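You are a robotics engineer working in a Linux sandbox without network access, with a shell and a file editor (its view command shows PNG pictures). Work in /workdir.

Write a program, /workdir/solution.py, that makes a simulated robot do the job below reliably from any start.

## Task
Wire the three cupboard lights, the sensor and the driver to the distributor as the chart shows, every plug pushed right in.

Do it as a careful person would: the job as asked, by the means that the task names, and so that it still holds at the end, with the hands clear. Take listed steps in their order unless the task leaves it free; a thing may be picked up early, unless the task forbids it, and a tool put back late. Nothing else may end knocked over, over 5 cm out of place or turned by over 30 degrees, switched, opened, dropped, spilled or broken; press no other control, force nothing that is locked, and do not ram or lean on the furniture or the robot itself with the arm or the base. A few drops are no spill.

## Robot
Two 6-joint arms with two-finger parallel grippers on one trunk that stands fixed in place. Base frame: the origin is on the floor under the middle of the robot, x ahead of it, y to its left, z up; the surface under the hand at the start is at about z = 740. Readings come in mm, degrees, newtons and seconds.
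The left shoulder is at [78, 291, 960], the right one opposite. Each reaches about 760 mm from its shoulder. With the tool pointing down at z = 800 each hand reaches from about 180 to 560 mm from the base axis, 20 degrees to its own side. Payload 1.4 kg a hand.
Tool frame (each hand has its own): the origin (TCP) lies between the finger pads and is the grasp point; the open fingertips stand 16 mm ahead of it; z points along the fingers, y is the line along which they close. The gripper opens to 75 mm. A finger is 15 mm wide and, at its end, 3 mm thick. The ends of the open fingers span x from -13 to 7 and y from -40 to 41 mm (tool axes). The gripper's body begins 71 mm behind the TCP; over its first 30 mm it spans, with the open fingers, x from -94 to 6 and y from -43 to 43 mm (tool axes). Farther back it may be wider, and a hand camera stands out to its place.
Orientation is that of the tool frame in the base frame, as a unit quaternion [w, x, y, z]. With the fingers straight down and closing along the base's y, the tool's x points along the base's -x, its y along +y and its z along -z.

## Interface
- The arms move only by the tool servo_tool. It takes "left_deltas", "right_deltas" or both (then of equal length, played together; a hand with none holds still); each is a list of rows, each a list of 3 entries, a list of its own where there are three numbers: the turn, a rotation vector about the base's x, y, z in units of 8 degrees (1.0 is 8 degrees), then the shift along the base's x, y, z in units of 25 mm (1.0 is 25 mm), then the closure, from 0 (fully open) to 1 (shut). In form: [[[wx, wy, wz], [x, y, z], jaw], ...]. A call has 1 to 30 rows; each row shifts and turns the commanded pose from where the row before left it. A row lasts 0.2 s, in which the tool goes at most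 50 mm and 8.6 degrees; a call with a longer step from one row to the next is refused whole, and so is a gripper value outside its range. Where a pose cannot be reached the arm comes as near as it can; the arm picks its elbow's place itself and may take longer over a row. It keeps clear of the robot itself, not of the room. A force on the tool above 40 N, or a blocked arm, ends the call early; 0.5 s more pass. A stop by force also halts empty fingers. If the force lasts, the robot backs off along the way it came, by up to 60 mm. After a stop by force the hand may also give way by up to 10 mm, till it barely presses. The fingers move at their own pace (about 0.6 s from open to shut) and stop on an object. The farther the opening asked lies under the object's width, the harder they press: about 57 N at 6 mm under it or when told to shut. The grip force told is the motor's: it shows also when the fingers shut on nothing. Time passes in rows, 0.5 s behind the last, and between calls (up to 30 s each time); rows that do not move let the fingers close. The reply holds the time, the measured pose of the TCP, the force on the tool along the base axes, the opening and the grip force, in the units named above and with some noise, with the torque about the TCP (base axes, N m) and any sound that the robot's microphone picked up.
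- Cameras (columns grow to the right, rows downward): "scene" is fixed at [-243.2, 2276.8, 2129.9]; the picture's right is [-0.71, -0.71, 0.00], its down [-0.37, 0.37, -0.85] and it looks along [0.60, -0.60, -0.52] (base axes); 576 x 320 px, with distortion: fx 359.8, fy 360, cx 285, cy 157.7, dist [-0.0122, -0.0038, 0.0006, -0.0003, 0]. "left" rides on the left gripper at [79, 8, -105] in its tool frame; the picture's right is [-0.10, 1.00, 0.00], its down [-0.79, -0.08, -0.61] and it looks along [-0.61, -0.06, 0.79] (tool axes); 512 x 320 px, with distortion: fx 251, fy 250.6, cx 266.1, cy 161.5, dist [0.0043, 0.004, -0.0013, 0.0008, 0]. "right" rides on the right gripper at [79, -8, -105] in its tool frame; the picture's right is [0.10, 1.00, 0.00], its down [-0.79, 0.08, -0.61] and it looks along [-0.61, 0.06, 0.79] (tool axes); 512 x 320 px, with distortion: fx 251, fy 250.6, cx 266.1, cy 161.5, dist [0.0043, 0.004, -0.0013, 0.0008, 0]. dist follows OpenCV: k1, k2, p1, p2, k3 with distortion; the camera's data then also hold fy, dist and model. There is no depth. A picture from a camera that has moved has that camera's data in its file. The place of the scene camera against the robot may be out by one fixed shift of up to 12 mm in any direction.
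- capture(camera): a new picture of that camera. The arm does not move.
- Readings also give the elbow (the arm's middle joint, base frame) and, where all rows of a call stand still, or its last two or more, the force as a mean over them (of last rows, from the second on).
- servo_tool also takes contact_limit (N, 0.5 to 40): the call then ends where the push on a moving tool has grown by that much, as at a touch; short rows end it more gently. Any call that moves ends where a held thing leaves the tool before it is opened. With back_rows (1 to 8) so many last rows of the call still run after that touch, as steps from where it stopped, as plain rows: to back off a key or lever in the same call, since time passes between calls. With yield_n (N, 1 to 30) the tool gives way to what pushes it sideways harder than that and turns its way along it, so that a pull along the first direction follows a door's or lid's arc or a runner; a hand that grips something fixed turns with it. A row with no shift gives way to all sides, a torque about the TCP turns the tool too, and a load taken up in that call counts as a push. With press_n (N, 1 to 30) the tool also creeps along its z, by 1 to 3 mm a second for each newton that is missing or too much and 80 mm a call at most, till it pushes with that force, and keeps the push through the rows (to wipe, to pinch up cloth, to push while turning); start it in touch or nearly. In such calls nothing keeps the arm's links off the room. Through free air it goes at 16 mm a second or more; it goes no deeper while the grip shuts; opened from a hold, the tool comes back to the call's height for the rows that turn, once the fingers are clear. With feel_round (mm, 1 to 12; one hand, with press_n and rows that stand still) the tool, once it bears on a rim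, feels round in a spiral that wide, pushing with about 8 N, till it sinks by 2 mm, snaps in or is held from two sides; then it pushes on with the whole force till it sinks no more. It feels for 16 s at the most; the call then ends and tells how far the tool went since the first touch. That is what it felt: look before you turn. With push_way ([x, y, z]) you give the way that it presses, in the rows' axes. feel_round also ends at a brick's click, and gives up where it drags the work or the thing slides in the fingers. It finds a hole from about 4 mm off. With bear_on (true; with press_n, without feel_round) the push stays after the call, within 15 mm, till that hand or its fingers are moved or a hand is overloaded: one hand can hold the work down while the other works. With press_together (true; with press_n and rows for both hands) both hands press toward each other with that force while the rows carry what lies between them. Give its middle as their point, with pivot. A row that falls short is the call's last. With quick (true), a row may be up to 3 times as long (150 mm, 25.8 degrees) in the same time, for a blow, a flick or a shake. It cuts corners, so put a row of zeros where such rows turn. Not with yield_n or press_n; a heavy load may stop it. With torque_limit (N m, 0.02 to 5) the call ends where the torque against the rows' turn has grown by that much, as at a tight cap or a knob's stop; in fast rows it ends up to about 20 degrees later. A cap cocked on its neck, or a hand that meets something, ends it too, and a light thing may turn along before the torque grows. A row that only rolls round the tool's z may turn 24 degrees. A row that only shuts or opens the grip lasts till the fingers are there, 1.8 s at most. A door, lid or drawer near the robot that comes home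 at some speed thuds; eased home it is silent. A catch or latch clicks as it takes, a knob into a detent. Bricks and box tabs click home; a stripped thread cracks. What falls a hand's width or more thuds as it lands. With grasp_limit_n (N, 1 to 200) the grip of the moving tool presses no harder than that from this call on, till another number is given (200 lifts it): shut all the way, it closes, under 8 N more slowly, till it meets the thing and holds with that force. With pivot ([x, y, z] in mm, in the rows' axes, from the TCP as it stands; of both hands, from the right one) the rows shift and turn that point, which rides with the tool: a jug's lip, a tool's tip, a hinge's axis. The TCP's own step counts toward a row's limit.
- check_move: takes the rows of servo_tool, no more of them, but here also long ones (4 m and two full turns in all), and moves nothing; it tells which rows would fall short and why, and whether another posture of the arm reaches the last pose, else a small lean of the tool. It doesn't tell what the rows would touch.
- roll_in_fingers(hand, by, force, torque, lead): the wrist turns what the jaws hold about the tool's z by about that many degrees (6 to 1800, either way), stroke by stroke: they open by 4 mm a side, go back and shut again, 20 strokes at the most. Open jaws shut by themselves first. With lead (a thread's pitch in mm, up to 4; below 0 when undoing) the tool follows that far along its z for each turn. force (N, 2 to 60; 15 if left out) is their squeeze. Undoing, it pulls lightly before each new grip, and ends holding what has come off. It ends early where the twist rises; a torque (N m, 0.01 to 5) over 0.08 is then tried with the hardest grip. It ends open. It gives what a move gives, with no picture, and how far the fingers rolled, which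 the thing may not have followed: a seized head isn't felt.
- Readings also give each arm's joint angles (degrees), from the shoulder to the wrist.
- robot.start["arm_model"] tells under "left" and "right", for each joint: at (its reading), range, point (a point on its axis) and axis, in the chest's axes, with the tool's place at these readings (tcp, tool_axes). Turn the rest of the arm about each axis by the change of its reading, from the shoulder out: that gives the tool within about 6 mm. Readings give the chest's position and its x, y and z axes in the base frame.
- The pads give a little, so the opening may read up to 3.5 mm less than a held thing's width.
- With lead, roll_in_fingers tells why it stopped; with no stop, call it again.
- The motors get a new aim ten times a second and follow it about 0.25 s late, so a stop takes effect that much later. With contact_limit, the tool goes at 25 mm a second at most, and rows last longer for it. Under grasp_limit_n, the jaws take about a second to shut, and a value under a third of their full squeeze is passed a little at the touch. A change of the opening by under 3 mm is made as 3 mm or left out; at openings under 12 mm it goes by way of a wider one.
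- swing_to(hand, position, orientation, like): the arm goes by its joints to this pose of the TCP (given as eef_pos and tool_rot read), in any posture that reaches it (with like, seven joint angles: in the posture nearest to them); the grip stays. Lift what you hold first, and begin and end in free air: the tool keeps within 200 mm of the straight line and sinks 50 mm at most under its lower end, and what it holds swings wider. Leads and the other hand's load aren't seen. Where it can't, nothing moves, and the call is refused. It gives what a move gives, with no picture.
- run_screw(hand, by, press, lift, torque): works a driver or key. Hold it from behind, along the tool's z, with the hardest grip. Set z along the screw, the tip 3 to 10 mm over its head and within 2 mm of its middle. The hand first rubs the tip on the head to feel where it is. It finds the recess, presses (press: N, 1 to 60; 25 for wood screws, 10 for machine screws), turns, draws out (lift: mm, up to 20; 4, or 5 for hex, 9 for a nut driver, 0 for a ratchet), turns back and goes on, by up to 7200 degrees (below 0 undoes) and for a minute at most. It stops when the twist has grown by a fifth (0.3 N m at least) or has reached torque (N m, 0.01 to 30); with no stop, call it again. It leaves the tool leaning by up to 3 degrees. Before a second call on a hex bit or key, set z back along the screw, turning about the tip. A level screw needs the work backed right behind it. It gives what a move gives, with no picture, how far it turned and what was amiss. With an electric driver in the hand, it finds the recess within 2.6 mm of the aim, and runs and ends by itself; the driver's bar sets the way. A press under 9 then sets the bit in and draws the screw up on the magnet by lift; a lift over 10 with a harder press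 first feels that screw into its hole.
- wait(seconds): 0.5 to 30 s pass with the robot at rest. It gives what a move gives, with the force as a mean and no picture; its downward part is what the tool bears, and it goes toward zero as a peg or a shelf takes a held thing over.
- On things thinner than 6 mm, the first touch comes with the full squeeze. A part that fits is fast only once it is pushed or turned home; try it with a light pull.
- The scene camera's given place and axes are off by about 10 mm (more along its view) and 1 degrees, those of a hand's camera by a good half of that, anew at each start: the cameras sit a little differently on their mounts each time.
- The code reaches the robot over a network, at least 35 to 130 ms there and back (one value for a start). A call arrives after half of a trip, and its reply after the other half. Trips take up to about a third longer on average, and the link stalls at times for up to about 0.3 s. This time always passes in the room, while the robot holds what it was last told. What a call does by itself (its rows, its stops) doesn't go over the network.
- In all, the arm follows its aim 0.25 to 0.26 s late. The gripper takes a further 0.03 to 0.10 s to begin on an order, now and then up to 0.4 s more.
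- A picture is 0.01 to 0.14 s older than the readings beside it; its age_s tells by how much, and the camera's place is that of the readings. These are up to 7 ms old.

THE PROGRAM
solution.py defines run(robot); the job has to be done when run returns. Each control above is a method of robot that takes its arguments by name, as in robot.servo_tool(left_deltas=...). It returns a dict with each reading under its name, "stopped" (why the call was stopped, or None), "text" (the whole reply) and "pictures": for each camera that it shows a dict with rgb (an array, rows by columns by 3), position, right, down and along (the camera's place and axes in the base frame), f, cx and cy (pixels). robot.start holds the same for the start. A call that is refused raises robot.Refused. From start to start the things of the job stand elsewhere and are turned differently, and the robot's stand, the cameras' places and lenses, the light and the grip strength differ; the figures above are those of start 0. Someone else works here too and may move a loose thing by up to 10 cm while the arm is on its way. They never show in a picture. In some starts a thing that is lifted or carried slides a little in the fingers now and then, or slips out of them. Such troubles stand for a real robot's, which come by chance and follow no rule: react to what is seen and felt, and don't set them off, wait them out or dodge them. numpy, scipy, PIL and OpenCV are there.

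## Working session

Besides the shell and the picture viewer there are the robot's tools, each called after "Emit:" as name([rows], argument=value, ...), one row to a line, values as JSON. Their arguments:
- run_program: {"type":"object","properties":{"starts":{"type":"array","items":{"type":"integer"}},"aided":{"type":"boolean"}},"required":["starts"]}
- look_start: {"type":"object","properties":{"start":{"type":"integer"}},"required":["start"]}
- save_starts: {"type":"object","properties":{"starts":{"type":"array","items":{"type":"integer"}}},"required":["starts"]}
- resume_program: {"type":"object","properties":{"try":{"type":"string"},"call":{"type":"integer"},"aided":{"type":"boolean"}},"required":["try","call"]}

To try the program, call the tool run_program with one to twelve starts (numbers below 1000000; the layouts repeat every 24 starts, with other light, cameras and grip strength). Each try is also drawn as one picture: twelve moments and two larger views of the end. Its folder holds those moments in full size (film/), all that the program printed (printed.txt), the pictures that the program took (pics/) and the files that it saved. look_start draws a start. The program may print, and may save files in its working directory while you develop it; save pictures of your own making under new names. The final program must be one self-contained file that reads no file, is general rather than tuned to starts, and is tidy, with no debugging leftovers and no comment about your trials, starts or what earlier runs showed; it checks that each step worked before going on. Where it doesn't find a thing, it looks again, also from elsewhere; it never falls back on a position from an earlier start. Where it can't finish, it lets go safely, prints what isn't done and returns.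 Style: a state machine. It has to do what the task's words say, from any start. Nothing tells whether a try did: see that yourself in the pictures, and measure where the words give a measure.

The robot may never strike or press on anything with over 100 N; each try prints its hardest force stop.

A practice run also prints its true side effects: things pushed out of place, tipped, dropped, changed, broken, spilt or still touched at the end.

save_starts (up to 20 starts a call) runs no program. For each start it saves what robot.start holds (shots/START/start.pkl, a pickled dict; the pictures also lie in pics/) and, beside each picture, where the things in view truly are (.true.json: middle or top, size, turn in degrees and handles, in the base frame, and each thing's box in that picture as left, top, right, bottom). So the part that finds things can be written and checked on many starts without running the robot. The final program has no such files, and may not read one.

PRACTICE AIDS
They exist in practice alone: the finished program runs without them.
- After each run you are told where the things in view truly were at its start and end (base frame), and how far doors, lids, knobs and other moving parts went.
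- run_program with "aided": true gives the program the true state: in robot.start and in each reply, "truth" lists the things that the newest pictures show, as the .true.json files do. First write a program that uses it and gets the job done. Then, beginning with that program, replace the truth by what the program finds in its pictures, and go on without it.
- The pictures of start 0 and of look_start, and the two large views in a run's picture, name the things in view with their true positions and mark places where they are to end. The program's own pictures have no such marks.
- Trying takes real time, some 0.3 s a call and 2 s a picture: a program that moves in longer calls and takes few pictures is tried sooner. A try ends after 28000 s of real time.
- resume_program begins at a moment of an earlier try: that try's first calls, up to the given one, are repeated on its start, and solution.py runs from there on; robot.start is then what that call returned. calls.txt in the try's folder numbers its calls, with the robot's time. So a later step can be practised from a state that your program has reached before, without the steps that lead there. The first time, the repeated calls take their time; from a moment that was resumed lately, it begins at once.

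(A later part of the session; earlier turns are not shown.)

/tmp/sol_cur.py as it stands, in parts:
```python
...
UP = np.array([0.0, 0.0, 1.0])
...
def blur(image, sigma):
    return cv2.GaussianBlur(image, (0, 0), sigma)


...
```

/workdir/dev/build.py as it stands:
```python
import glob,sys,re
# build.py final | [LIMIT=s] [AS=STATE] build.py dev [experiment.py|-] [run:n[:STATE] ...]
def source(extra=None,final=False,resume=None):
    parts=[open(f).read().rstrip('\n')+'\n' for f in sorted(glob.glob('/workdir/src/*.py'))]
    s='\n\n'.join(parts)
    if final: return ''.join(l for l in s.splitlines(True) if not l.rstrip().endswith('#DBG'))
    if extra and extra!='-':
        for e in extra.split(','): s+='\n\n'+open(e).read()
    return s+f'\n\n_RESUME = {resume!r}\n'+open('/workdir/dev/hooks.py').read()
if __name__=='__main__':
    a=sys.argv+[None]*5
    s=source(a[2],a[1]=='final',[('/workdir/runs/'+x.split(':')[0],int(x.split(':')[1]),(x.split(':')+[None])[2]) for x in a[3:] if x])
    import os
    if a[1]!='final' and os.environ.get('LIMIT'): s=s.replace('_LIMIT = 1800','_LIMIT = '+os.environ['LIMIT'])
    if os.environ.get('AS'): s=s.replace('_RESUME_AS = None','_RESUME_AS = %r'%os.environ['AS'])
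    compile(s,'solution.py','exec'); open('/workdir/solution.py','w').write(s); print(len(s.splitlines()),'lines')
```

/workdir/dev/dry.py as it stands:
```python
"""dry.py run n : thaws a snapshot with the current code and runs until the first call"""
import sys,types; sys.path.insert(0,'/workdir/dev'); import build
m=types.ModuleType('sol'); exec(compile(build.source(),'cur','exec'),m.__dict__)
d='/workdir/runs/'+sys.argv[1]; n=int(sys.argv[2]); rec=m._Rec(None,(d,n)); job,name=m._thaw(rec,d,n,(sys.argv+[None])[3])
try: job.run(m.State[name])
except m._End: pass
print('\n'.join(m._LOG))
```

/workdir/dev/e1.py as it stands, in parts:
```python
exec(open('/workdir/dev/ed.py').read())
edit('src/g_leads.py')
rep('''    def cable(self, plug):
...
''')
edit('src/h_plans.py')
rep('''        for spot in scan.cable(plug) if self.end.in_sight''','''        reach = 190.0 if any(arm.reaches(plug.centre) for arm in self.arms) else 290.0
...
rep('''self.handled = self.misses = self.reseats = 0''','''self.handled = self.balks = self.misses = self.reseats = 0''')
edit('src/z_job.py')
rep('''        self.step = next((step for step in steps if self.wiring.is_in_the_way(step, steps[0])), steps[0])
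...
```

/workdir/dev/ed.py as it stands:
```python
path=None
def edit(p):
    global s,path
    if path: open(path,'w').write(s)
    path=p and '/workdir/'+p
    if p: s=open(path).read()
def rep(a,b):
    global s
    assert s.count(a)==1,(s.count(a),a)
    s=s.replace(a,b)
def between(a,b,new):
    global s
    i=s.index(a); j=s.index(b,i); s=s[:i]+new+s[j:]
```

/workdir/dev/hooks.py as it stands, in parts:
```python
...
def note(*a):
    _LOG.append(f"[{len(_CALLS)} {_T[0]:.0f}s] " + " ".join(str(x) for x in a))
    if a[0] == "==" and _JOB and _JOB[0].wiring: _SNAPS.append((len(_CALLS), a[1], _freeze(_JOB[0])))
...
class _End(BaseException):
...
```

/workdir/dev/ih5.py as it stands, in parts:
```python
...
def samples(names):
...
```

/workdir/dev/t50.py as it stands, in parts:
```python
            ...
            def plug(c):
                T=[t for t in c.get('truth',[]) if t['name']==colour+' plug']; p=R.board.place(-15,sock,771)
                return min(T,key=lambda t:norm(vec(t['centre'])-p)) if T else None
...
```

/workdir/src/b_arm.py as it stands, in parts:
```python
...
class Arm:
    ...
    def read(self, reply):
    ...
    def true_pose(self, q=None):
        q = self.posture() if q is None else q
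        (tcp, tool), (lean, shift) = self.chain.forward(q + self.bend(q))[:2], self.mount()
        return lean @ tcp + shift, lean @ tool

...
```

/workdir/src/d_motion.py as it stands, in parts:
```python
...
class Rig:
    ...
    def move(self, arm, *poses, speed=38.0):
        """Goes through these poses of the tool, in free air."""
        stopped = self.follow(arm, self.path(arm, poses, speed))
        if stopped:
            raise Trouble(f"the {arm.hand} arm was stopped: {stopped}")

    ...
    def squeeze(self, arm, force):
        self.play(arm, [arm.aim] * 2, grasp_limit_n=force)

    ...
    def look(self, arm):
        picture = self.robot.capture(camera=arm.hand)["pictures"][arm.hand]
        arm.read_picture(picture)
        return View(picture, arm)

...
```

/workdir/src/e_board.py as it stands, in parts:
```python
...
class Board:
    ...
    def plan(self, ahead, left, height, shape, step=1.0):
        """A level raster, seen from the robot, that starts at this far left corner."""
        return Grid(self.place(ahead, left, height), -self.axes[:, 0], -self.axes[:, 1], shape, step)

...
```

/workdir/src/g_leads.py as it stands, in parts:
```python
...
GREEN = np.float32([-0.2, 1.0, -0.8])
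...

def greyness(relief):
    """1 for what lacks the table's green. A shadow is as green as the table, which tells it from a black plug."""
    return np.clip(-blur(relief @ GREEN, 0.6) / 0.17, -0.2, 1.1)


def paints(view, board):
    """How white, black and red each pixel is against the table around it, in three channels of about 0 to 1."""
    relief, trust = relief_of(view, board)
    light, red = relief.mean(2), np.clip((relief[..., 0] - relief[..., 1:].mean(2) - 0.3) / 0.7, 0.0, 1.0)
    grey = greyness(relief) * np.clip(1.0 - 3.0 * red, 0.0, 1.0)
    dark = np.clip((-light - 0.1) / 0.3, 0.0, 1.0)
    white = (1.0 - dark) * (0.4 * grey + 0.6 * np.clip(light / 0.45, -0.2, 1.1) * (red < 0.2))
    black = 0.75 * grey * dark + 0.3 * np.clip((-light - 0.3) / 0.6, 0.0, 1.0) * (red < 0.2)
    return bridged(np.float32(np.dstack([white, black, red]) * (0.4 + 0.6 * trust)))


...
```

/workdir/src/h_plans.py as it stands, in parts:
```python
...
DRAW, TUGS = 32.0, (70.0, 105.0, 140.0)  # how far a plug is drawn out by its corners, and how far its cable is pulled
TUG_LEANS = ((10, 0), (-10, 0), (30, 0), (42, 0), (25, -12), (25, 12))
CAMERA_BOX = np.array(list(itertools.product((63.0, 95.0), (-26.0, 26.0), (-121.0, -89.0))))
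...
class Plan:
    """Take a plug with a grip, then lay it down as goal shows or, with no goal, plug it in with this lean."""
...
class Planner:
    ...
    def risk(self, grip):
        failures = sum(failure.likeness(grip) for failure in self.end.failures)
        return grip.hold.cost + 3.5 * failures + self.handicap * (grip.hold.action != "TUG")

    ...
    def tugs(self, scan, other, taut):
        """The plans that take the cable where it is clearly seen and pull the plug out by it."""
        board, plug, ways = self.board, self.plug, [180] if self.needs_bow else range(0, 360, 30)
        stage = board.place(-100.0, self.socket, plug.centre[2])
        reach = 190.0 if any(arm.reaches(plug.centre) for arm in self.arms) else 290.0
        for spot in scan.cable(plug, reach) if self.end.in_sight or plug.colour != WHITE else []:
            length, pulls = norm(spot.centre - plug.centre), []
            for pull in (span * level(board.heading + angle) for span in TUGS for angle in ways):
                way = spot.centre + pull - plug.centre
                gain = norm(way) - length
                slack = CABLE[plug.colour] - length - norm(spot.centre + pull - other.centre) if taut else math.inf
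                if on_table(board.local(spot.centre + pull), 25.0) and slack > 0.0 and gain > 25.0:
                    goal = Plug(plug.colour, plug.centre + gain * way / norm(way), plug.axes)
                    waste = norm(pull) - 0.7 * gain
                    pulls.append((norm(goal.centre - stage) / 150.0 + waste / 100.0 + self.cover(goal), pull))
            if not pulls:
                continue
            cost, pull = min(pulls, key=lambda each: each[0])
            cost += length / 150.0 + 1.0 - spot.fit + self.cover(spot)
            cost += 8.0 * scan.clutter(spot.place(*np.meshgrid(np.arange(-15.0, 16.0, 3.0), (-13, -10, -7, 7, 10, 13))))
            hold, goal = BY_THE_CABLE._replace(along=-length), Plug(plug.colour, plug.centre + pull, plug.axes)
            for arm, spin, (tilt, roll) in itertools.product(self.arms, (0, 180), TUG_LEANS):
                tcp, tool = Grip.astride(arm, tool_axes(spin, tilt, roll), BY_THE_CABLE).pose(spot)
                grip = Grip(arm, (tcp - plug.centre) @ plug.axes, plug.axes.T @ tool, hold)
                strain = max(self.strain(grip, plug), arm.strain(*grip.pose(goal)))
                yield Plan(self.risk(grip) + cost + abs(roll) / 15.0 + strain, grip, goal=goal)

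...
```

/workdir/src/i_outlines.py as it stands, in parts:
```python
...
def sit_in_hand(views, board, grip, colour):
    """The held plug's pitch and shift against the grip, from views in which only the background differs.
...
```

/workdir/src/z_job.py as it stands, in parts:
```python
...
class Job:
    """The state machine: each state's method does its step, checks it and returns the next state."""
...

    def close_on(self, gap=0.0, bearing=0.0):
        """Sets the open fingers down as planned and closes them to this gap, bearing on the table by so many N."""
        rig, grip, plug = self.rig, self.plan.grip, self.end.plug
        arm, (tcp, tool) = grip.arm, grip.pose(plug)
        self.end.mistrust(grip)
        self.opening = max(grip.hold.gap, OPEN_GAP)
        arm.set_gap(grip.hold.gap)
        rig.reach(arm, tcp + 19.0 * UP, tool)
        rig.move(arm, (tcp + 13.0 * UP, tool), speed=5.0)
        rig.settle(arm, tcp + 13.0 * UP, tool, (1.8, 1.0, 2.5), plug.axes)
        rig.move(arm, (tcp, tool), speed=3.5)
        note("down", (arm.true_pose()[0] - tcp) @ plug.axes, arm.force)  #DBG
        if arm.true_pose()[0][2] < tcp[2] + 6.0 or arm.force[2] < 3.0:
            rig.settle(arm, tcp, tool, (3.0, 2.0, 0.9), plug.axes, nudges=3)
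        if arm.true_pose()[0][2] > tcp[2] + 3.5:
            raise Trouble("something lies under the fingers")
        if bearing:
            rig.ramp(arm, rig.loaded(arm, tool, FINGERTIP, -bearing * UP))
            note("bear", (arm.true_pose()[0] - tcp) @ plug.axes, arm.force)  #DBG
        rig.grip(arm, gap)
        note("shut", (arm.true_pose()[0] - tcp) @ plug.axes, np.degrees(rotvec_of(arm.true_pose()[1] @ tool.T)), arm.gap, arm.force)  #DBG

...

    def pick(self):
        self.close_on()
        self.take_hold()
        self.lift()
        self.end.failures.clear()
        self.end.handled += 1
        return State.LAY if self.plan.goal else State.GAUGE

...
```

```bash
cd /workdir && cat dev/fpic.py; ls runs/042_start253/film runs/042_start253/pics | tail -25
```

```text
"""fpic.py run x y [first last scale cols most]: the pictures of a try that show the table point (x, y), near ones only"""
import sys,glob,json,cv2,numpy as np,os
run,x,y=sys.argv[1],float(sys.argv[2]),float(sys.argv[3]); a=sys.argv[4:]+[None]*5
first,last,scale,cols,most=int(a[0] or 0),int(a[1] or 9999),float(a[2] or 1),int(a[3] or 3),int(a[4] or 12)
caps=[l.split() for l in open(f'/workdir/runs/{run}/calls.txt') if 'capture' in l]
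files=sorted([f for f in glob.glob(f'/workdir/runs/{run}/pics/*.png') if not os.path.basename(f).startswith('000_')],key=lambda f:int(os.path.basename(f).split('_')[0]))
out=[]
for c,f in zip(caps,files):
    if not first<=int(c[0])<=last: continue
    j=json.load(open(f[:-4]+'.json')); d=np.array([x,y,746])-j['position']; z=d@j['along']
    u,v=j['f']*(d@j['right'])/z+j['cx'],j['f']*(d@j['down'])/z+j['cy']
    if z>0 and 40<u<470 and 30<v<300 and np.linalg.norm(d)<400: out.append((c,f,(int(u),int(v))))
print(len(out),[c[0] for c,_,_ in out])
out=[out[k] for k in sorted(set(np.linspace(0,len(out)-1,most).round().astype(int)))]
ims=[]
for c,f,uv in out:
    im=cv2.imread(f); im=np.uint8(255*(im/255.)**0.7); im=cv2.resize(im,None,fx=scale,fy=scale,interpolation=cv2.INTER_CUBIC)
    cv2.putText(im,f"{c[0]} {c[1]}s {os.path.basename(f)[-9:-4]}",(2,14),0,0.5,(0,255,255),1); ims.append(im)
while len(ims)%cols: ims.append(0*ims[0])
cv2.imwrite('/workdir/view/a.png',np.vstack([np.hstack(ims[k:k+cols]) for k in range(0,len(ims),cols)]))
07_124s.png
08_150s.png
09_184s.png
10_211s.png
11_238s.png

runs/042_start253/pics:
145_right.json
145_right.png
160_left.json
160_left.png
162_left.json
162_left.png
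165_left.json
165_left.png
167_left.json
167_left.png
170_right.json
170_right.png
172_right.json
172_right.png
175_right.json
175_right.png
177_right.json
177_right.png
```

View /workdir/runs/042_start253/film.png

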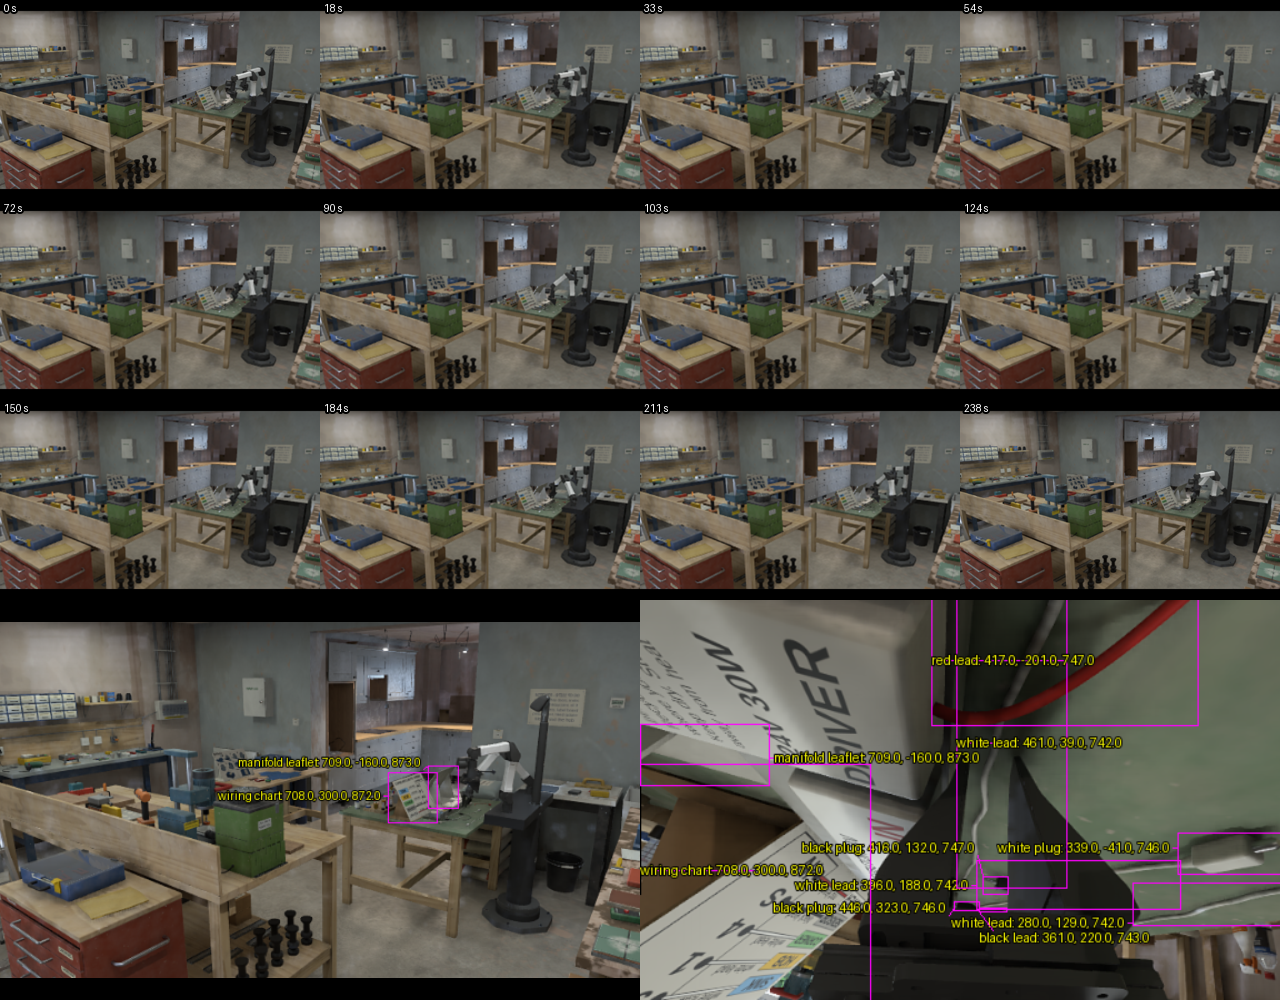

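```bash
cd /workdir && python3 - <<'E'
exec(open('/workdir/dev/ed.py').read())
edit('src/h_plans.py')
rep("TUG_LEANS = ((10, 0), (-10, 0), (30, 0), (42, 0), (25, -12), (25, 12))","TUG_LEANS = ((10, 0), (-10, 0), (30, 0), (42, 0), *itertools.product((5, 25), (-12, 12)))  # tilt and roll")
rep("yield Plan(self.risk(grip) + cost + abs(roll) / 15.0 + strain, grip, goal=goal)","yield Plan(self.risk(grip) + cost + (abs(tilt) - 10) / 50.0 + abs(roll) / 15.0 + strain, grip, goal=goal)")
edit(None)
E
for r in 041_start253:120 033_start229:120 033_start232:210 033_start237:84 033_start239:154; do python3 dev/dry.py ${r%:*} ${r#*:} CHOOSE 2>&1 | grep "plan" | cut -c1-200 | head -1; done
```

```text
[120 177s] plan white [ -26. -226.] -92 to 48.0 right cost 8.3 z [-0.08981418  0.20598167 -0.97442545] rev TUG along -136 roll 0.0 goal ([-96.0, -104.0], -92)
[120 177s] plan white [ -27. -226.] -93 to 48.0 right cost 8.3 z [-0.09365017  0.2042662  -0.97442545] rev TUG along -136 roll 0.0 goal ([-97.0, -104.0], -93)
[210 333s] plan white [ -20. -184.] -59 to -16.0 right cost 6.0 z [-0.16236009  0.06158645 -0.98480775] rev TUG along -88 roll 0.0 goal ([-90.0, -63.0], -59)
[84 121s] plan black [ -17. -151.] -86 to 80.0 right cost 6.7 z [-0.17283424 -0.01679332 -0.98480775] rev TUG along -70 roll 0.0 goal ([-87.0, -30.0], -86)
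[154 241s] plan white [ -16. -124.] -86 to 48.0 left cost 6.8 z [ 0.17270665  0.01805833 -0.98480775]  TUG along -183 roll 0.0 goal ([-86.0, -3.0], -86)
```

```bash
cd /workdir && LIMIT=40 AS=CHOOSE python3 dev/build.py dev - 041_start253:120:CHOOSE 033_start229:120:CHOOSE 033_start232:210:CHOOSE 033_start237:84:CHOOSE 033_start239:154:CHOOSE
```

```text
2470 lines
```

Emit:
resume_program(try="041_start253", call=120)

```text
start 253: the program ran to its end; ended at 217 s after 21 calls; force stops 0; side effects: none; picture: runs/047_start253/film.png
truly, at the start (base frame, mm): white lead middle [280.0, 129.0, 742.0]; white plug middle [286.0, 365.0, 746.0], turned -85.0 degrees; white plug middle [276.0, -107.0, 746.0], turned 78.0 degrees; white lead middle [396.0, 188.0, 742.0]; white plug middle [455.0, 417.0, 746.0], turned -125.0 degrees; white plug middle [339.0, -41.0, 746.0], turned 48.0 degrees; white lead middle [464.0, 39.0, 742.0]; white plug middle [467.0, 275.0, 746.0], turned -109.0 degrees; white plug middle [457.0, -197.0, 746.0], turned 70.0 degrees; black lead middle [448.0, 130.0, 743.0]; black plug middle [445.0, 283.0, 746.0], turned -114.0 degrees; black plug middle [454.0, -24.0, 746.0], turned 108.0 degrees; red lead middle [417.0, -201.0, 747.0]; red plug middle [324.0, -241.0, 746.0], turned 15.0 degrees
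truly, at the end (base frame, mm): white lead middle [280.0, 129.0, 742.0]; white plug middle [286.0, 365.0, 746.0], turned -85.0 degrees; white lead middle [396.0, 188.0, 742.0]; white plug middle [455.0, 417.0, 746.0], turned -57.0 degrees; white lead middle [462.0, 39.0, 742.0]; white plug middle [467.0, 275.0, 746.0], turned -117.0 degrees; white plug middle [457.0, -198.0, 746.0], turned 53.0 degrees; black lead middle [361.0, 220.0, 743.0]; black plug middle [446.0, 323.0, 746.0], turned -161.0 degrees; black plug middle [416.0, 132.0, 747.0], turned 174.0 degrees; red lead middle [417.0, -201.0, 747.0]; red plug middle [324.0, -241.0, 746.0], turned 15.0 degrees; blue rag middle [38.0, -629.0, 843.0], its own corners [[142.0, -509.0, 843.0], [-75.0, -523.0, 844.0], [-63.0, -742.0, 843.0], [155.0, -729.0, 844.0]], 100% lying open
dev time limit
```

Emit:
resume_program(try="033_start229", call=120)

```text
start 229: the program ran to its end; ended at 218 s after 22 calls; force stops 0; side effects: none; picture: runs/048_start229/film.png
truly, at the start (base frame, mm): white lead middle [280.0, 129.0, 742.0]; white plug middle [286.0, 365.0, 746.0], turned -85.0 degrees; white plug middle [276.0, -107.0, 746.0], turned 78.0 degrees; white lead middle [396.0, 188.0, 742.0]; white plug middle [455.0, 417.0, 746.0], turned -125.0 degrees; white plug middle [339.0, -41.0, 746.0], turned 48.0 degrees; white lead middle [464.0, 39.0, 742.0]; white plug middle [467.0, 276.0, 746.0], turned -109.0 degrees; white plug middle [457.0, -197.0, 746.0], turned 70.0 degrees; black lead middle [448.0, 130.0, 743.0]; black plug middle [445.0, 283.0, 746.0], turned -114.0 degrees; black plug middle [454.0, -23.0, 746.0], turned 108.0 degrees; red lead middle [418.0,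 -200.0, 747.0]; red plug middle [324.0, -241.0, 746.0], turned 15.0 degrees
truly, at the end (base frame, mm): white lead middle [280.0, 129.0, 742.0]; white plug middle [286.0, 365.0, 746.0], turned -85.0 degrees; white lead middle [395.0, 189.0, 742.0]; white plug middle [455.0, 417.0, 746.0], turned -21.0 degrees; white lead middle [435.0, 147.0, 742.0]; white plug middle [474.0, 379.0, 746.0], turned -74.0 degrees; black lead middle [361.0, 220.0, 743.0]; black plug middle [443.0, 327.0, 746.0], turned 163.0 degrees; black plug middle [418.0, 130.0, 747.0], turned 173.0 degrees; red lead middle [417.0, -195.0, 747.0]; red plug middle [324.0, -240.0, 746.0], turned 49.0 degrees; blue rag middle [38.0, -629.0, 843.0], its own corners [[143.0, -509.0, 843.0], [-75.0, -523.0, 844.0], [-62.0, -742.0, 843.0], [155.0, -729.0, 844.0]], 100% lying open
dev time limit
```

```bash
cd /workdir && for r in 047_start253 048_start229; do grep "bear\| shut\| down\|plan\|TROU" runs/$r/log.txt | cut -c1-200 | head -5; echo; done
```

```text
[120 177s] plan white [ -26. -226.] -92 to 48.0 right cost 8.3 z [-0.09  0.21 -0.97] rev TUG along -136 roll 0.0 goal ([-96.0, -104.0], -92)
[124 187s] down [0.01 0.66 2.06] [-0.3  0.4  1.8]
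[128 191s] bear [ 1.33 -0.98  0.17] [2.  1.1 3.1]
[129 192s] shut [ 1.15 -0.79  0.79] [0.48 0.54 0.27] 0.0 [-2.3 -1.2  4.1]

[120 177s] plan white [ -27. -226.] -93 to 48.0 right cost 8.3 z [-0.09  0.2  -0.97] rev TUG along -136 roll 0.0 goal ([-97.0, -104.0], -93)
[125 188s] down [-0.07  0.48  1.48] [0.4 0.8 2.8]
[129 192s] bear [1.2  1.06 1.51] [-2.8 -0.8  3.4]
[130 194s] shut [1.17 0.28 0.85] [ 0.45  0.31 -0.02] 1.6 [-0.2 -0.8  2.6]
```

```bash
cd /workdir && cat > dev/e60.py <<'E'
def _tug(self):
    end, arm, rig = self.end, self.plan.grip.arm, self.rig
    g = rig.grip
    def grip(arm, gap):
        rig.look(arm); g(arm, gap); rig.look(arm)
    rig.grip = grip
    self.close_on(bearing=4.0)
    (at, rot), pull = arm.true_pose(), self.plan.goal.centre - end.plug.centre
    rig.move(arm, (at + 0.1 * pull + 6.0 * UP, rot), speed=8.0); rig.look(arm); note("gap", arm.gap)
    rig.move(arm, (at + 0.3 * pull + 8.0 * UP, rot), speed=8.0); rig.look(arm); note("gap", arm.gap)
    raise _End()
Job.tug = _tug
E
LIMIT=60 AS=CHOOSE python3 dev/build.py dev dev/e60.py 041_start253:120:CHOOSE
```

```text
2484 lines
```

Emit:
resume_program(try="041_start253", call=120)

```text
start 253: the program ran to its end; ended at 195 s after 14 calls; force stops 0; side effects: none; picture: runs/049_start253/film.png
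truly, at the start (base frame, mm): white lead middle [280.0, 129.0, 742.0]; white plug middle [286.0, 365.0, 746.0], turned -85.0 degrees; white plug middle [276.0, -107.0, 746.0], turned 78.0 degrees; white lead middle [396.0, 188.0, 742.0]; white plug middle [455.0, 417.0, 746.0], turned -125.0 degrees; white plug middle [339.0, -41.0, 746.0], turned 48.0 degrees; white lead middle [464.0, 39.0, 742.0]; white plug middle [467.0, 275.0, 746.0], turned -109.0 degrees; white plug middle [457.0, -197.0, 746.0], turned 70.0 degrees; black lead middle [448.0, 130.0, 743.0]; black plug middle [445.0, 283.0, 746.0], turned -114.0 degrees; black plug middle [454.0, -24.0, 746.0], turned 108.0 degrees; red lead middle [417.0, -201.0, 747.0]; red plug middle [324.0, -241.0, 746.0], turned 15.0 degrees
truly, at the end (base frame, mm): white lead middle [280.0, 129.0, 742.0]; white plug middle [286.0, 365.0, 746.0], turned -85.0 degrees; white lead middle [396.0, 188.0, 742.0]; white plug middle [455.0, 417.0, 746.0], turned -57.0 degrees; white plug middle [339.0, -41.0, 746.0], turned 45.0 degrees; white lead middle [461.0, 40.0, 742.0]; white plug middle [467.0, 276.0, 746.0], turned -112.0 degrees; black lead middle [361.0, 220.0, 743.0]; black plug middle [446.0, 323.0, 746.0], turned -161.0 degrees; black plug middle [416.0, 132.0, 747.0], turned 174.0 degrees; manifold leaflet middle [709.0, -160.0, 873.0], turned 90.0 degrees; wiring chart middle [708.0, 300.0, 872.0], turned -92.0 degrees
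dev time limit
```

```bash
cd /workdir && grep "bear\| shut\| down\|gap\|TROU" runs/049_start253/log.txt | cut -c1-200; python3 - <<'E'
import cv2,glob,numpy as np
fs=sorted(glob.glob('/workdir/runs/049_start253/pics/*.png'))[-4:]
ims=[cv2.resize(np.uint8(255*(cv2.imread(f)[60:260,166:366]/255.)**0.7),None,fx=2.2,fy=2.2,interpolation=cv2.INTER_CUBIC) for f in fs]
cv2.imwrite('/workdir/view/a.png',np.vstack([np.hstack(ims[:2]),np.hstack(ims[2:])]))
E
```

```text
[124 187s] down [0.44 0.55 1.78] [-0.4  0.3  1.7]
[127 190s] bear [-1.61 -0.87  0.34] [ 0.1 -0.4  2.7]
[130 192s] shut [-3.94 -1.16  0.81] [0.73 0.32 0.28] 0.0 [-2.6 -1.2  5. ]
[132 193s] gap 0.0
[134 195s] gap 0.0
```

View /workdir/view/a.png

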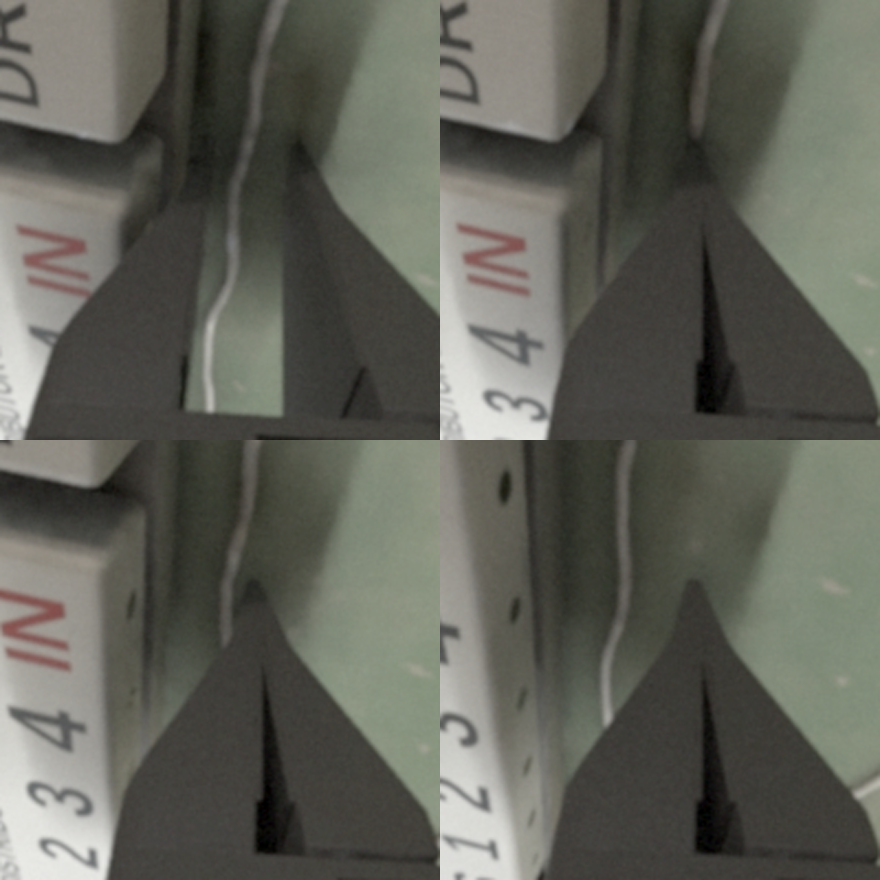

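```bash
cd /workdir && sed -i 's/bearing=4.0/bearing=8.0/' dev/e60.py && LIMIT=60 AS=CHOOSE python3 dev/build.py dev dev/e60.py 041_start253:120:CHOOSE
```

```text
2484 lines
```

Emit:
resume_program(try="041_start253", call=120)

```text
start 253: the program ran to its end; ended at 237 s after 45 calls; force stops 0; side effects: light white lead is still touched; picture: runs/050_start253/film.png
truly, at the start (base frame, mm): white lead middle [280.0, 129.0, 742.0]; white plug middle [286.0, 365.0, 746.0], turned -85.0 degrees; white plug middle [276.0, -107.0, 746.0], turned 78.0 degrees; white lead middle [396.0, 188.0, 742.0]; white plug middle [455.0, 417.0, 746.0], turned -125.0 degrees; white plug middle [339.0, -41.0, 746.0], turned 48.0 degrees; white lead middle [464.0, 39.0, 742.0]; white plug middle [467.0, 275.0, 746.0], turned -109.0 degrees; white plug middle [457.0, -197.0, 746.0], turned 70.0 degrees; black lead middle [448.0, 130.0, 743.0]; black plug middle [445.0, 283.0, 746.0], turned -114.0 degrees; black plug middle [454.0, -24.0, 746.0], turned 108.0 degrees; red lead middle [417.0, -201.0, 747.0]; red plug middle [324.0, -241.0, 746.0], turned 15.0 degrees
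truly, at the end (base frame, mm): white lead middle [280.0, 129.0, 742.0]; white plug middle [276.0, -107.0, 746.0], turned 78.0 degrees; white lead middle [396.0, 188.0, 742.0]; white plug middle [339.0, -41.0, 746.0], turned 45.0 degrees; white lead middle [456.0, 51.0, 743.0]; white plug middle [458.0, -185.0, 746.0], turned -28.0 degrees; red lead middle [417.0, -201.0, 747.0]; red plug middle [324.0, -241.0, 746.0], turned 15.0 degrees; manifold leaflet middle [709.0, -160.0, 873.0], turned 90.0 degrees; blue rag middle [38.0, -629.0, 843.0], its own corners [[142.0, -509.0, 843.0], [-75.0, -523.0, 844.0], [-63.0, -742.0, 843.0], [155.0, -729.0, 844.0]], 100% lying open; wiring chart middle [708.0, 300.0, 872.0], turned -92.0 degrees
Could not bring the plug out by its cable: the right arm was stopped: stopped in row 1 (right hand): the held thing left the tool; the commanded pose is now the measured one.
dev time limit
```

```bash
cd /workdir && grep "bear\| shut\| down\|gap\|TROU" runs/050_start253/log.txt | cut -c1-200
```

```text
[124 187s] down [ 0.27 -0.07  1.27] [-0.9  0.   1.9]
[126 189s] bear [-1.56 -1.54 -0.63] [-0.4 -1.1  6.8]
[129 191s] shut [-4.33 -3.   -0.94] [0.71 0.65 0.2 ] 1.3 [-0.7 -0.2  6.3]
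[131 192s] gap 0.2
[132 193s] TROUBLE TUG the right arm was stopped: stopped in row 1 (right hand): the held thing left the tool; the commanded pose is now the measured one
[161 235s] down [-0.45  1.44 -0.12] [1.2 0.1 1. ]
[162 235s] bear [-0.21  0.31 -1.78] [-1.7  1.7  6.6]
```

```bash
cd /workdir && cat > dev/e60.py <<'E'
def _tug(self):
    end, arm, rig = self.end, self.plan.grip.arm, self.rig
    g = rig.grip
    def grip(arm, gap):
        rig.squeeze(arm, 15.0); g(arm, gap); g(arm, gap); note("force", _CALLS[-1][2][arm.hand + "_grasp_force"]); rig.look(arm)
    rig.grip = grip
    self.close_on(bearing=7.0)
    (at, rot), pull = arm.true_pose(), self.plan.goal.centre - end.plug.centre
    try:
      for f, h in ((0.1, 6), (0.3, 8), (0.6, 9), (1.0, 10)):
        rig.move(arm, (at + f * pull + h * UP, rot), speed=8.0); rig.look(arm); note("gap", arm.gap)
    except Trouble: pass
    raise _End()
Job.tug = _tug
E
LIMIT=60 AS=CHOOSE python3 dev/build.py dev dev/e60.py 041_start253:120:CHOOSE
```

```text
2486 lines
```

Emit:
resume_program(try="041_start253", call=120)

```text
start 253: the program ran to its end; ended at 195 s after 11 calls; force stops 0; side effects: none; picture: runs/051_start253/film.png
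truly, at the start (base frame, mm): white lead middle [280.0, 129.0, 742.0]; white plug middle [286.0, 365.0, 746.0], turned -85.0 degrees; white plug middle [276.0, -107.0, 746.0], turned 78.0 degrees; white lead middle [396.0, 188.0, 742.0]; white plug middle [455.0, 417.0, 746.0], turned -125.0 degrees; white plug middle [339.0, -41.0, 746.0], turned 48.0 degrees; white lead middle [464.0, 39.0, 742.0]; white plug middle [467.0, 275.0, 746.0], turned -109.0 degrees; white plug middle [457.0, -197.0, 746.0], turned 70.0 degrees; black lead middle [448.0, 130.0, 743.0]; black plug middle [445.0, 283.0, 746.0], turned -114.0 degrees; black plug middle [454.0, -24.0, 746.0], turned 108.0 degrees; red lead middle [417.0, -201.0, 747.0]; red plug middle [324.0, -241.0, 746.0], turned 15.0 degrees
truly, at the end (base frame, mm): white lead middle [280.0, 129.0, 742.0]; white plug middle [286.0, 365.0, 746.0], turned -85.0 degrees; white lead middle [396.0, 188.0, 742.0]; white plug middle [455.0, 417.0, 746.0], turned -57.0 degrees; white plug middle [339.0, -41.0, 746.0], turned 45.0 degrees; white lead middle [461.0, 39.0, 742.0]; white plug middle [467.0, 275.0, 746.0], turned -123.0 degrees; black lead middle [361.0, 220.0, 743.0]; black plug middle [446.0, 323.0, 746.0], turned -161.0 degrees; black plug middle [416.0, 132.0, 747.0], turned 174.0 degrees; red lead middle [417.0, -201.0, 747.0]; manifold leaflet middle [709.0, -160.0, 873.0], turned 90.0 degrees; wiring chart middle [708.0, 300.0, 872.0], turned -92.0 degrees
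dev time limit
```

```bash
cd /workdir && grep "bear\| shut\| down\|gap\|TROU\|force\|stopped" runs/051_start253/log.txt | cut -c1-200
```

```text
[124 187s] down [1.28 0.3  1.01] [0.  0.  0.8]
[126 189s] bear [-0.96 -1.72 -0.25] [1.3 0.4 4.9]
[129 193s] force 13.4
[130 193s] shut [-3.41 -3.68 -0.23] [0.33 0.65 0.49] 0.0 [-0.8 -0.8  7.2]
[131 195s]   stopped: stopped in row 3 (right hand): the held thing left the tool; the commanded pose is now the measured one
```

```bash
cd /workdir && cat > dev/e60.py <<'E'
def _tug(self):
    end, arm, rig = self.end, self.plan.grip.arm, self.rig
    g = rig.grip
    def grip(arm, gap):
        g(arm, 8.0); note("half", arm.gap, arm.true_pose()[0]); g(arm, gap); note("full", arm.gap, arm.true_pose()[0]); rig.look(arm)
    rig.grip = grip
    self.close_on(bearing=6.0)
    (at, rot), pull = arm.true_pose(), self.plan.goal.centre - end.plug.centre
    try:
      for f, h in ((0.1, 6), (0.3, 8), (0.6, 9), (1.0, 10)):
        rig.move(arm, (at + f * pull + h * UP, rot), speed=8.0); rig.look(arm); note("gap", arm.gap)
    except Trouble: pass
    raise _End()
Job.tug = _tug
E
LIMIT=60 AS=CHOOSE python3 dev/build.py dev dev/e60.py 041_start253:120:CHOOSE
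```

```text
2486 lines
```

Emit:
resume_program(try="041_start253", call=120)

```text
start 253: the program ran to its end; ended at 201 s after 18 calls; force stops 0; side effects: light white lead is still touched; picture: runs/052_start253/film.png
truly, at the start (base frame, mm): white lead middle [280.0, 129.0, 742.0]; white plug middle [286.0, 365.0, 746.0], turned -85.0 degrees; white plug middle [276.0, -107.0, 746.0], turned 78.0 degrees; white lead middle [396.0, 188.0, 742.0]; white plug middle [455.0, 417.0, 746.0], turned -125.0 degrees; white plug middle [339.0, -41.0, 746.0], turned 48.0 degrees; white lead middle [464.0, 39.0, 742.0]; white plug middle [467.0, 275.0, 746.0], turned -109.0 degrees; white plug middle [457.0, -197.0, 746.0], turned 70.0 degrees; black lead middle [448.0, 130.0, 743.0]; black plug middle [445.0, 283.0, 746.0], turned -114.0 degrees; black plug middle [454.0, -24.0, 746.0], turned 108.0 degrees; red lead middle [417.0, -201.0, 747.0]; red plug middle [324.0, -241.0, 746.0], turned 15.0 degrees
truly, at the end (base frame, mm): white lead middle [280.0, 129.0, 742.0]; white plug middle [286.0, 365.0, 746.0], turned -85.0 degrees; white lead middle [395.0, 188.0, 742.0]; white plug middle [455.0, 417.0, 746.0], turned -16.0 degrees; white lead middle [430.0, 151.0, 745.0]; white plug middle [474.0, 379.0, 746.0], turned -111.0 degrees; black lead middle [361.0, 220.0, 743.0]; black plug middle [443.0, 327.0, 746.0], turned -177.0 degrees; black plug middle [416.0, 131.0, 747.0], turned 174.0 degrees; manifold leaflet middle [709.0, -160.0, 873.0], turned 90.0 degrees; wiring chart middle [708.0, 300.0, 872.0], turned -92.0 degrees
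dev time limit
```

```bash
cd /workdir && grep "bear\| shut\| down\|gap\|TROU\|half\|full\|stopped" runs/052_start253/log.txt | cut -c1-200
```

```text
[124 187s] down [ 0.71 -0.37  1.93] [-0.7  0.4  1.7]
[127 190s] bear [ 0.68 -0.09 -0.12] [-2.9 -2.2  5. ]
[128 192s] half 7.8 [466.5  -71.97 757.36]
[129 193s] full 1.7 [468.07 -72.17 757.69]
[130 193s] shut [-1.61 -1.13 -0.73] [0.93 0.87 0.21] 1.7 [0.7 0.3 4.8]
[132 194s] gap 1.6
[134 196s] gap 1.6
[136 198s] gap 1.6
[138 201s] gap 1.6
```

```bash
cd /workdir && python3 - <<'E'
exec(open('/workdir/dev/ed.py').read())
edit('src/z_job.py')
rep('''    def close_on(self, gap=0.0, bearing=0.0):
        """Sets the open fingers down as planned and closes them to this gap, bearing on the table by so many N."""''','''    def close_on(self, *gaps, bearing=0.0):
        """Sets the open fingers down as planned and closes them to these gaps, bearing on the table by so many N."""''')
rep('''        rig.grip(arm, gap)
        note("shut"''','''        for gap in gaps:
            rig.grip(arm, gap)
        note("shut"''')
rep("self.close_on(bearing=4.0)","self.close_on(8.0, 0.0, bearing=6.0)  # in two stages, so that slanted fingers have time to sink to the table")
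rep('''    def pick(self):
        self.close_on()''','''    def pick(self):
        self.close_on(0.0)''')
rep('''        self.close_on()
        if self.plan.grip.arm.gap''','''        self.close_on(0.0)
        if self.plan.grip.arm.gap''')
edit(None)
E
grep -n "close_on" src/*.py; cat dev/ih5.py
```

```text
src/z_job.py:246:    def close_on(self, *gaps, bearing=0.0):
src/z_job.py:277:        self.close_on(2 * HALF_LENGTH - 4.0)
src/z_job.py:290:        self.close_on(8.0, 0.0, bearing=6.0)  # in two stages, so that slanted fingers have time to sink to the table
src/z_job.py:300:        self.close_on(0.0)
src/z_job.py:491:        self.close_on(0.0)
"""ih5.py RUN.. : in-hand pairs with the fitted outline; samples() for tuning"""
exec(open('/workdir/dev/lr.py').read())
def samples(names):
    for n in names:
        R=Run(n)
        for i,l in enumerate(R.log):
            if '] plan ' in l: colour=l.split('] plan ')[1].split()[0]
            if '] in hand' in l:
                k=int(l[1:].split()[0]); x=np.array(list(map(float,l.split('|')[1].split())))
                ks=sorted(j for j in R.D['views'] if j<=k)[-2:]; V=[R.view(j) for j in ks]
                after=[]
                for t in R.log[i+1:]:
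                    if '== ' in t and 'INSERT' not in t: break
                    after.append(t)
                yield R,k,colour,V,Grip(V[0].arm,x[:3],x[3:].reshape(3,3),BODY_HOLDS[0]),after
def held(v,g,colour):
    axes=v.tool@g.tool.T; return Plug(colour,v.tcp-axes@g.tcp,axes)
def crop(v,p0,img,k,draw=()):
    u,w=map(int,v.project(p0.place(-3.0))); off=(u-20,w-30)
    im=np.ascontiguousarray(zoom(img[w-30:w+32,u-20:u+20].astype('f4'),k).clip(0,255).astype('u1'))
    for q,col in draw:
        for x,z in ((13,6.5),(-13,6.5),(-13,-6.5)):
            for ys in ((-10,-7),(7,10)):
                a=(np.column_stack(v.project(q.place(np.array([x,x]),np.array(ys),z)))-off+.5)*k-.5; cv2.line(im,np.int32(a[0]*8),np.int32(a[1]*8),col,1,cv2.LINE_AA,3)
    return np.ascontiguousarray(im[::-1,::-1])
if __name__=='__main__':
    out=[]; K=float(os.environ.get('K',4)); pick=os.environ.get('C')
    for R,k,colour,V,g,after in samples(sys.argv[1:]):
        if pick and colour not in pick and str(k) not in pick.split(','): continue
        pitch,shift=sit_in_hand(V,R.board,g,colour); rise=shift[2]; p0=held(V[0],g,colour); p1=held(V[0],g.tipped(pitch,shift),colour)
        paint=np.min([shade_of(v,R.board,colour) for v in V],0)
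        ims=[crop(V[0],p0,255*(v.rgb/255)**.6,K,[(p1,(255,255,0))]) for v in V]+[crop(V[0],p0,np.dstack([paint*200+30]*3),K,[(p1,(255,255,0))])]
        cv2.putText(ims[0],f"{R.name[-3:]} {k}",(2,12),0,.4,(255,255,0)); cv2.putText(ims[2],f"{pitch:.0f} {rise:.1f} {'ok' if any('snap' in t for t in after) else 'X'}",(2,12),0,.4,(0,255,255))
        out.append(np.hstack(ims))
    a=int(os.environ.get('A',0)); save(out[a:a+int(os.environ.get('M',20))],int(1500//out[0].shape[1]),'b')
```

```bash
cd /workdir && grep -h "in hand" runs/04[01]_*/log.txt runs/033_*/log.txt | awk '{p=$5+0; if (p>4||p<-4) c++; n++} END{print c,n}'; for d in runs/04[01]_* runs/033_*; do grep "in hand" $d/log.txt | awk -v d=$d '{p=$5+0; if (p>4||p<-4) print d,$1,$5,$6,$7,$8,$9}'; done; C=361,436,501,840,917 python3 dev/ih5.py 041_start371
```

```text
22 250
runs/040_start347 [609 14.0 0.49 -4.0 1.18 12.0
runs/040_start347 [664 8.0 0.13 -1.5 1.16 12.0
runs/040_start347 [681 12.0 0.37 -2.0 1.21 12.0
runs/040_start347 [729 11.0 0.31 -1.5 1.2 12.1
runs/040_start347 [786 14.0 1.68 -2.0 1.23 12.0
runs/040_start347 [836 8.0 0.13 -1.0 1.2 12.0
runs/040_start347 [1171 6.0 0.72 1.0 1.54 12.2
runs/041_start371 [361 11.0 0.31 -2.5 1.1 12.0
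runs/041_start371 [377 11.0 0.31 -2.5 1.18 12.0
runs/041_start371 [436 8.0 0.13 -2.0 1.22 12.2
runs/041_start371 [453 10.0 0.25 -2.0 1.2 12.0
runs/041_start419 [867 -6.0 2.21 0.5 1.63 11.9
runs/033_start218 [701 -11.0 1.74 1.5 1.77 12.2
runs/033_start220 [443 -7.0 1.75 -1.5 1.01 12.0
runs/033_start220 [595 6.0 0.01 -0.5 1.39 12.0
runs/033_start224 [508 -35.0 8.75 -0.5 1.13 12.2
runs/033_start224 [592 -8.0 3.66 2.0 1.25 12.2
runs/033_start225 [504 -7.0 1.75 0.0 1.23 12.0
runs/033_start236 [595 11.0 -0.7 -3.0 1.23 11.8
runs/033_start236 [618 -10.0 2.5 -0.5 0.8 11.8
runs/033_start239 [604 -40.0 10.0 0.5 0.9 12.0
runs/033_start239 [643 9.0 1.97 2.5 1.43 12.2
```

View /workdir/view/b.png

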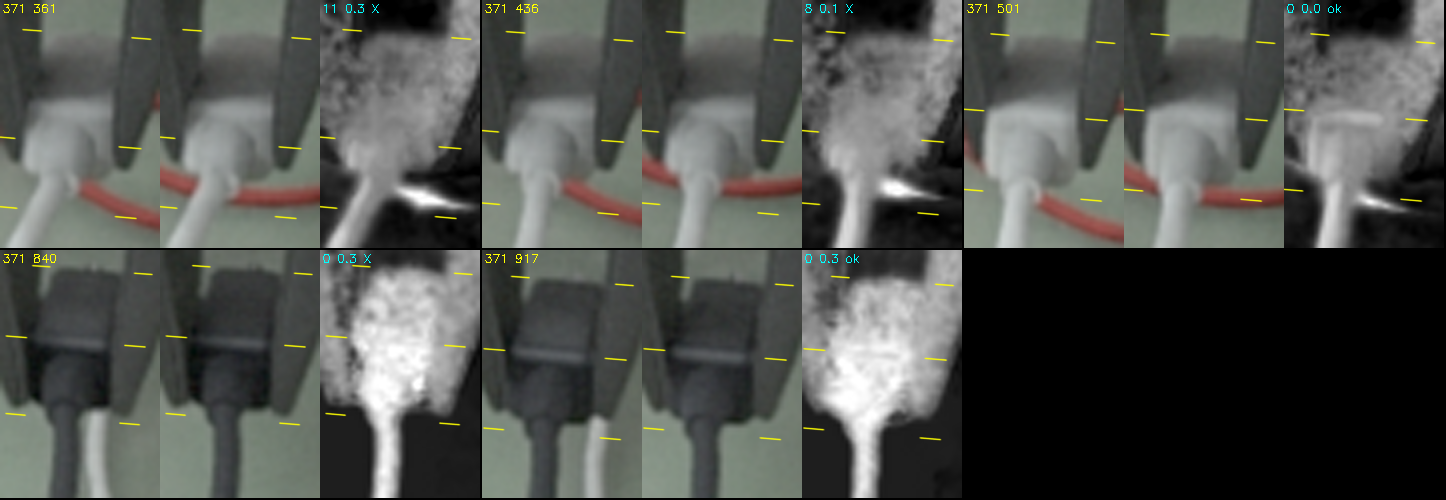

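```bash
cd /workdir && python3 - <<'E'
exec(open('/workdir/dev/ed.py').read())
edit('src/g_leads.py')
rep('''def greyness(relief):
    """1 for what lacks the table's green. A shadow is as green as the table, which tells it from a black plug."""
    return np.clip(-blur(relief @ GREEN, 0.6) / 0.17, -0.2, 1.1)
''','''def redness(relief):
    return np.clip((relief[..., 0] - relief[..., 1:].mean(2) - 0.3) / 0.7, 0.0, 1.0)


def greyness(relief):
    """1 for what is neither red nor as green as the table. A shadow stays green, which tells it from a black plug."""
    return np.clip(-blur(relief @ GREEN, 0.6) / 0.17, -0.2, 1.1) * np.clip(1.0 - 3.0 * redness(relief), 0.0, 1.0)
''')
rep('''    light, red = relief.mean(2), np.clip((relief[..., 0] - relief[..., 1:].mean(2) - 0.3) / 0.7, 0.0, 1.0)
    grey = greyness(relief) * np.clip(1.0 - 3.0 * red, 0.0, 1.0)
''','''    light, red, grey = relief.mean(2), redness(relief), greyness(relief)
''')
edit(None)
E
cat > dev/ih20.py <<'E'
"""new in-hand readings against the logged ones"""
__name__='x'; exec(open('/workdir/dev/ih5.py').read())
import glob
names=[os.path.basename(d) for p in sys.argv[1:] for d in sorted(glob.glob('/workdir/runs/'+p))]
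for R,k,colour,V,g,after in samples(names):
    if colour!='white': continue
    old=next(l for l in R.log if l.startswith(f'[{k} ') and 'in hand' in l).split('in hand')[1].split()[:3]
    pitch,shift=sit_in_hand(V,R.board,g,colour)
    if abs(pitch)>4 or abs(float(old[0]))>4 or abs(shift[0]-float(old[2]))>1.1: print(R.name,k,old,'->',pitch,shift.round(1),'ok' if any('snap' in t for t in after) else 'X')
E
python3 dev/ih20.py '04[01]_*' '033_*' 2>&1 | grep -v "in hand"
```

```text
040_start347 609 ['14.0', '0.49', '-4.0'] -> 0.0 [-0.5  0.   0. ] X
040_start347 664 ['8.0', '0.13', '-1.5'] -> 0.0 [0.5 0.  0. ] X
040_start347 681 ['12.0', '0.37', '-2.0'] -> 0.0 [0.5 0.  0.3] X
040_start347 729 ['11.0', '0.31', '-1.5'] -> 0.0 [1.5 0.  0. ] X
040_start347 786 ['14.0', '1.68', '-2.0'] -> 0.0 [3.  0.  0.3] X
040_start347 836 ['8.0', '0.13', '-1.0'] -> 0.0 [1.5 0.  0. ] X
041_start371 361 ['11.0', '0.31', '-2.5'] -> 0.0 [2.5 0.  0. ] X
041_start371 377 ['11.0', '0.31', '-2.5'] -> 0.0 [1.5 0.  0. ] X
041_start371 436 ['8.0', '0.13', '-2.0'] -> 0.0 [1. 0. 0.] X
041_start371 453 ['10.0', '0.25', '-2.0'] -> 0.0 [1.5 0.  0. ] X
033_start220 443 ['-7.0', '1.75', '-1.5'] -> -7.0 [-1.5  0.   1.8] ok
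```

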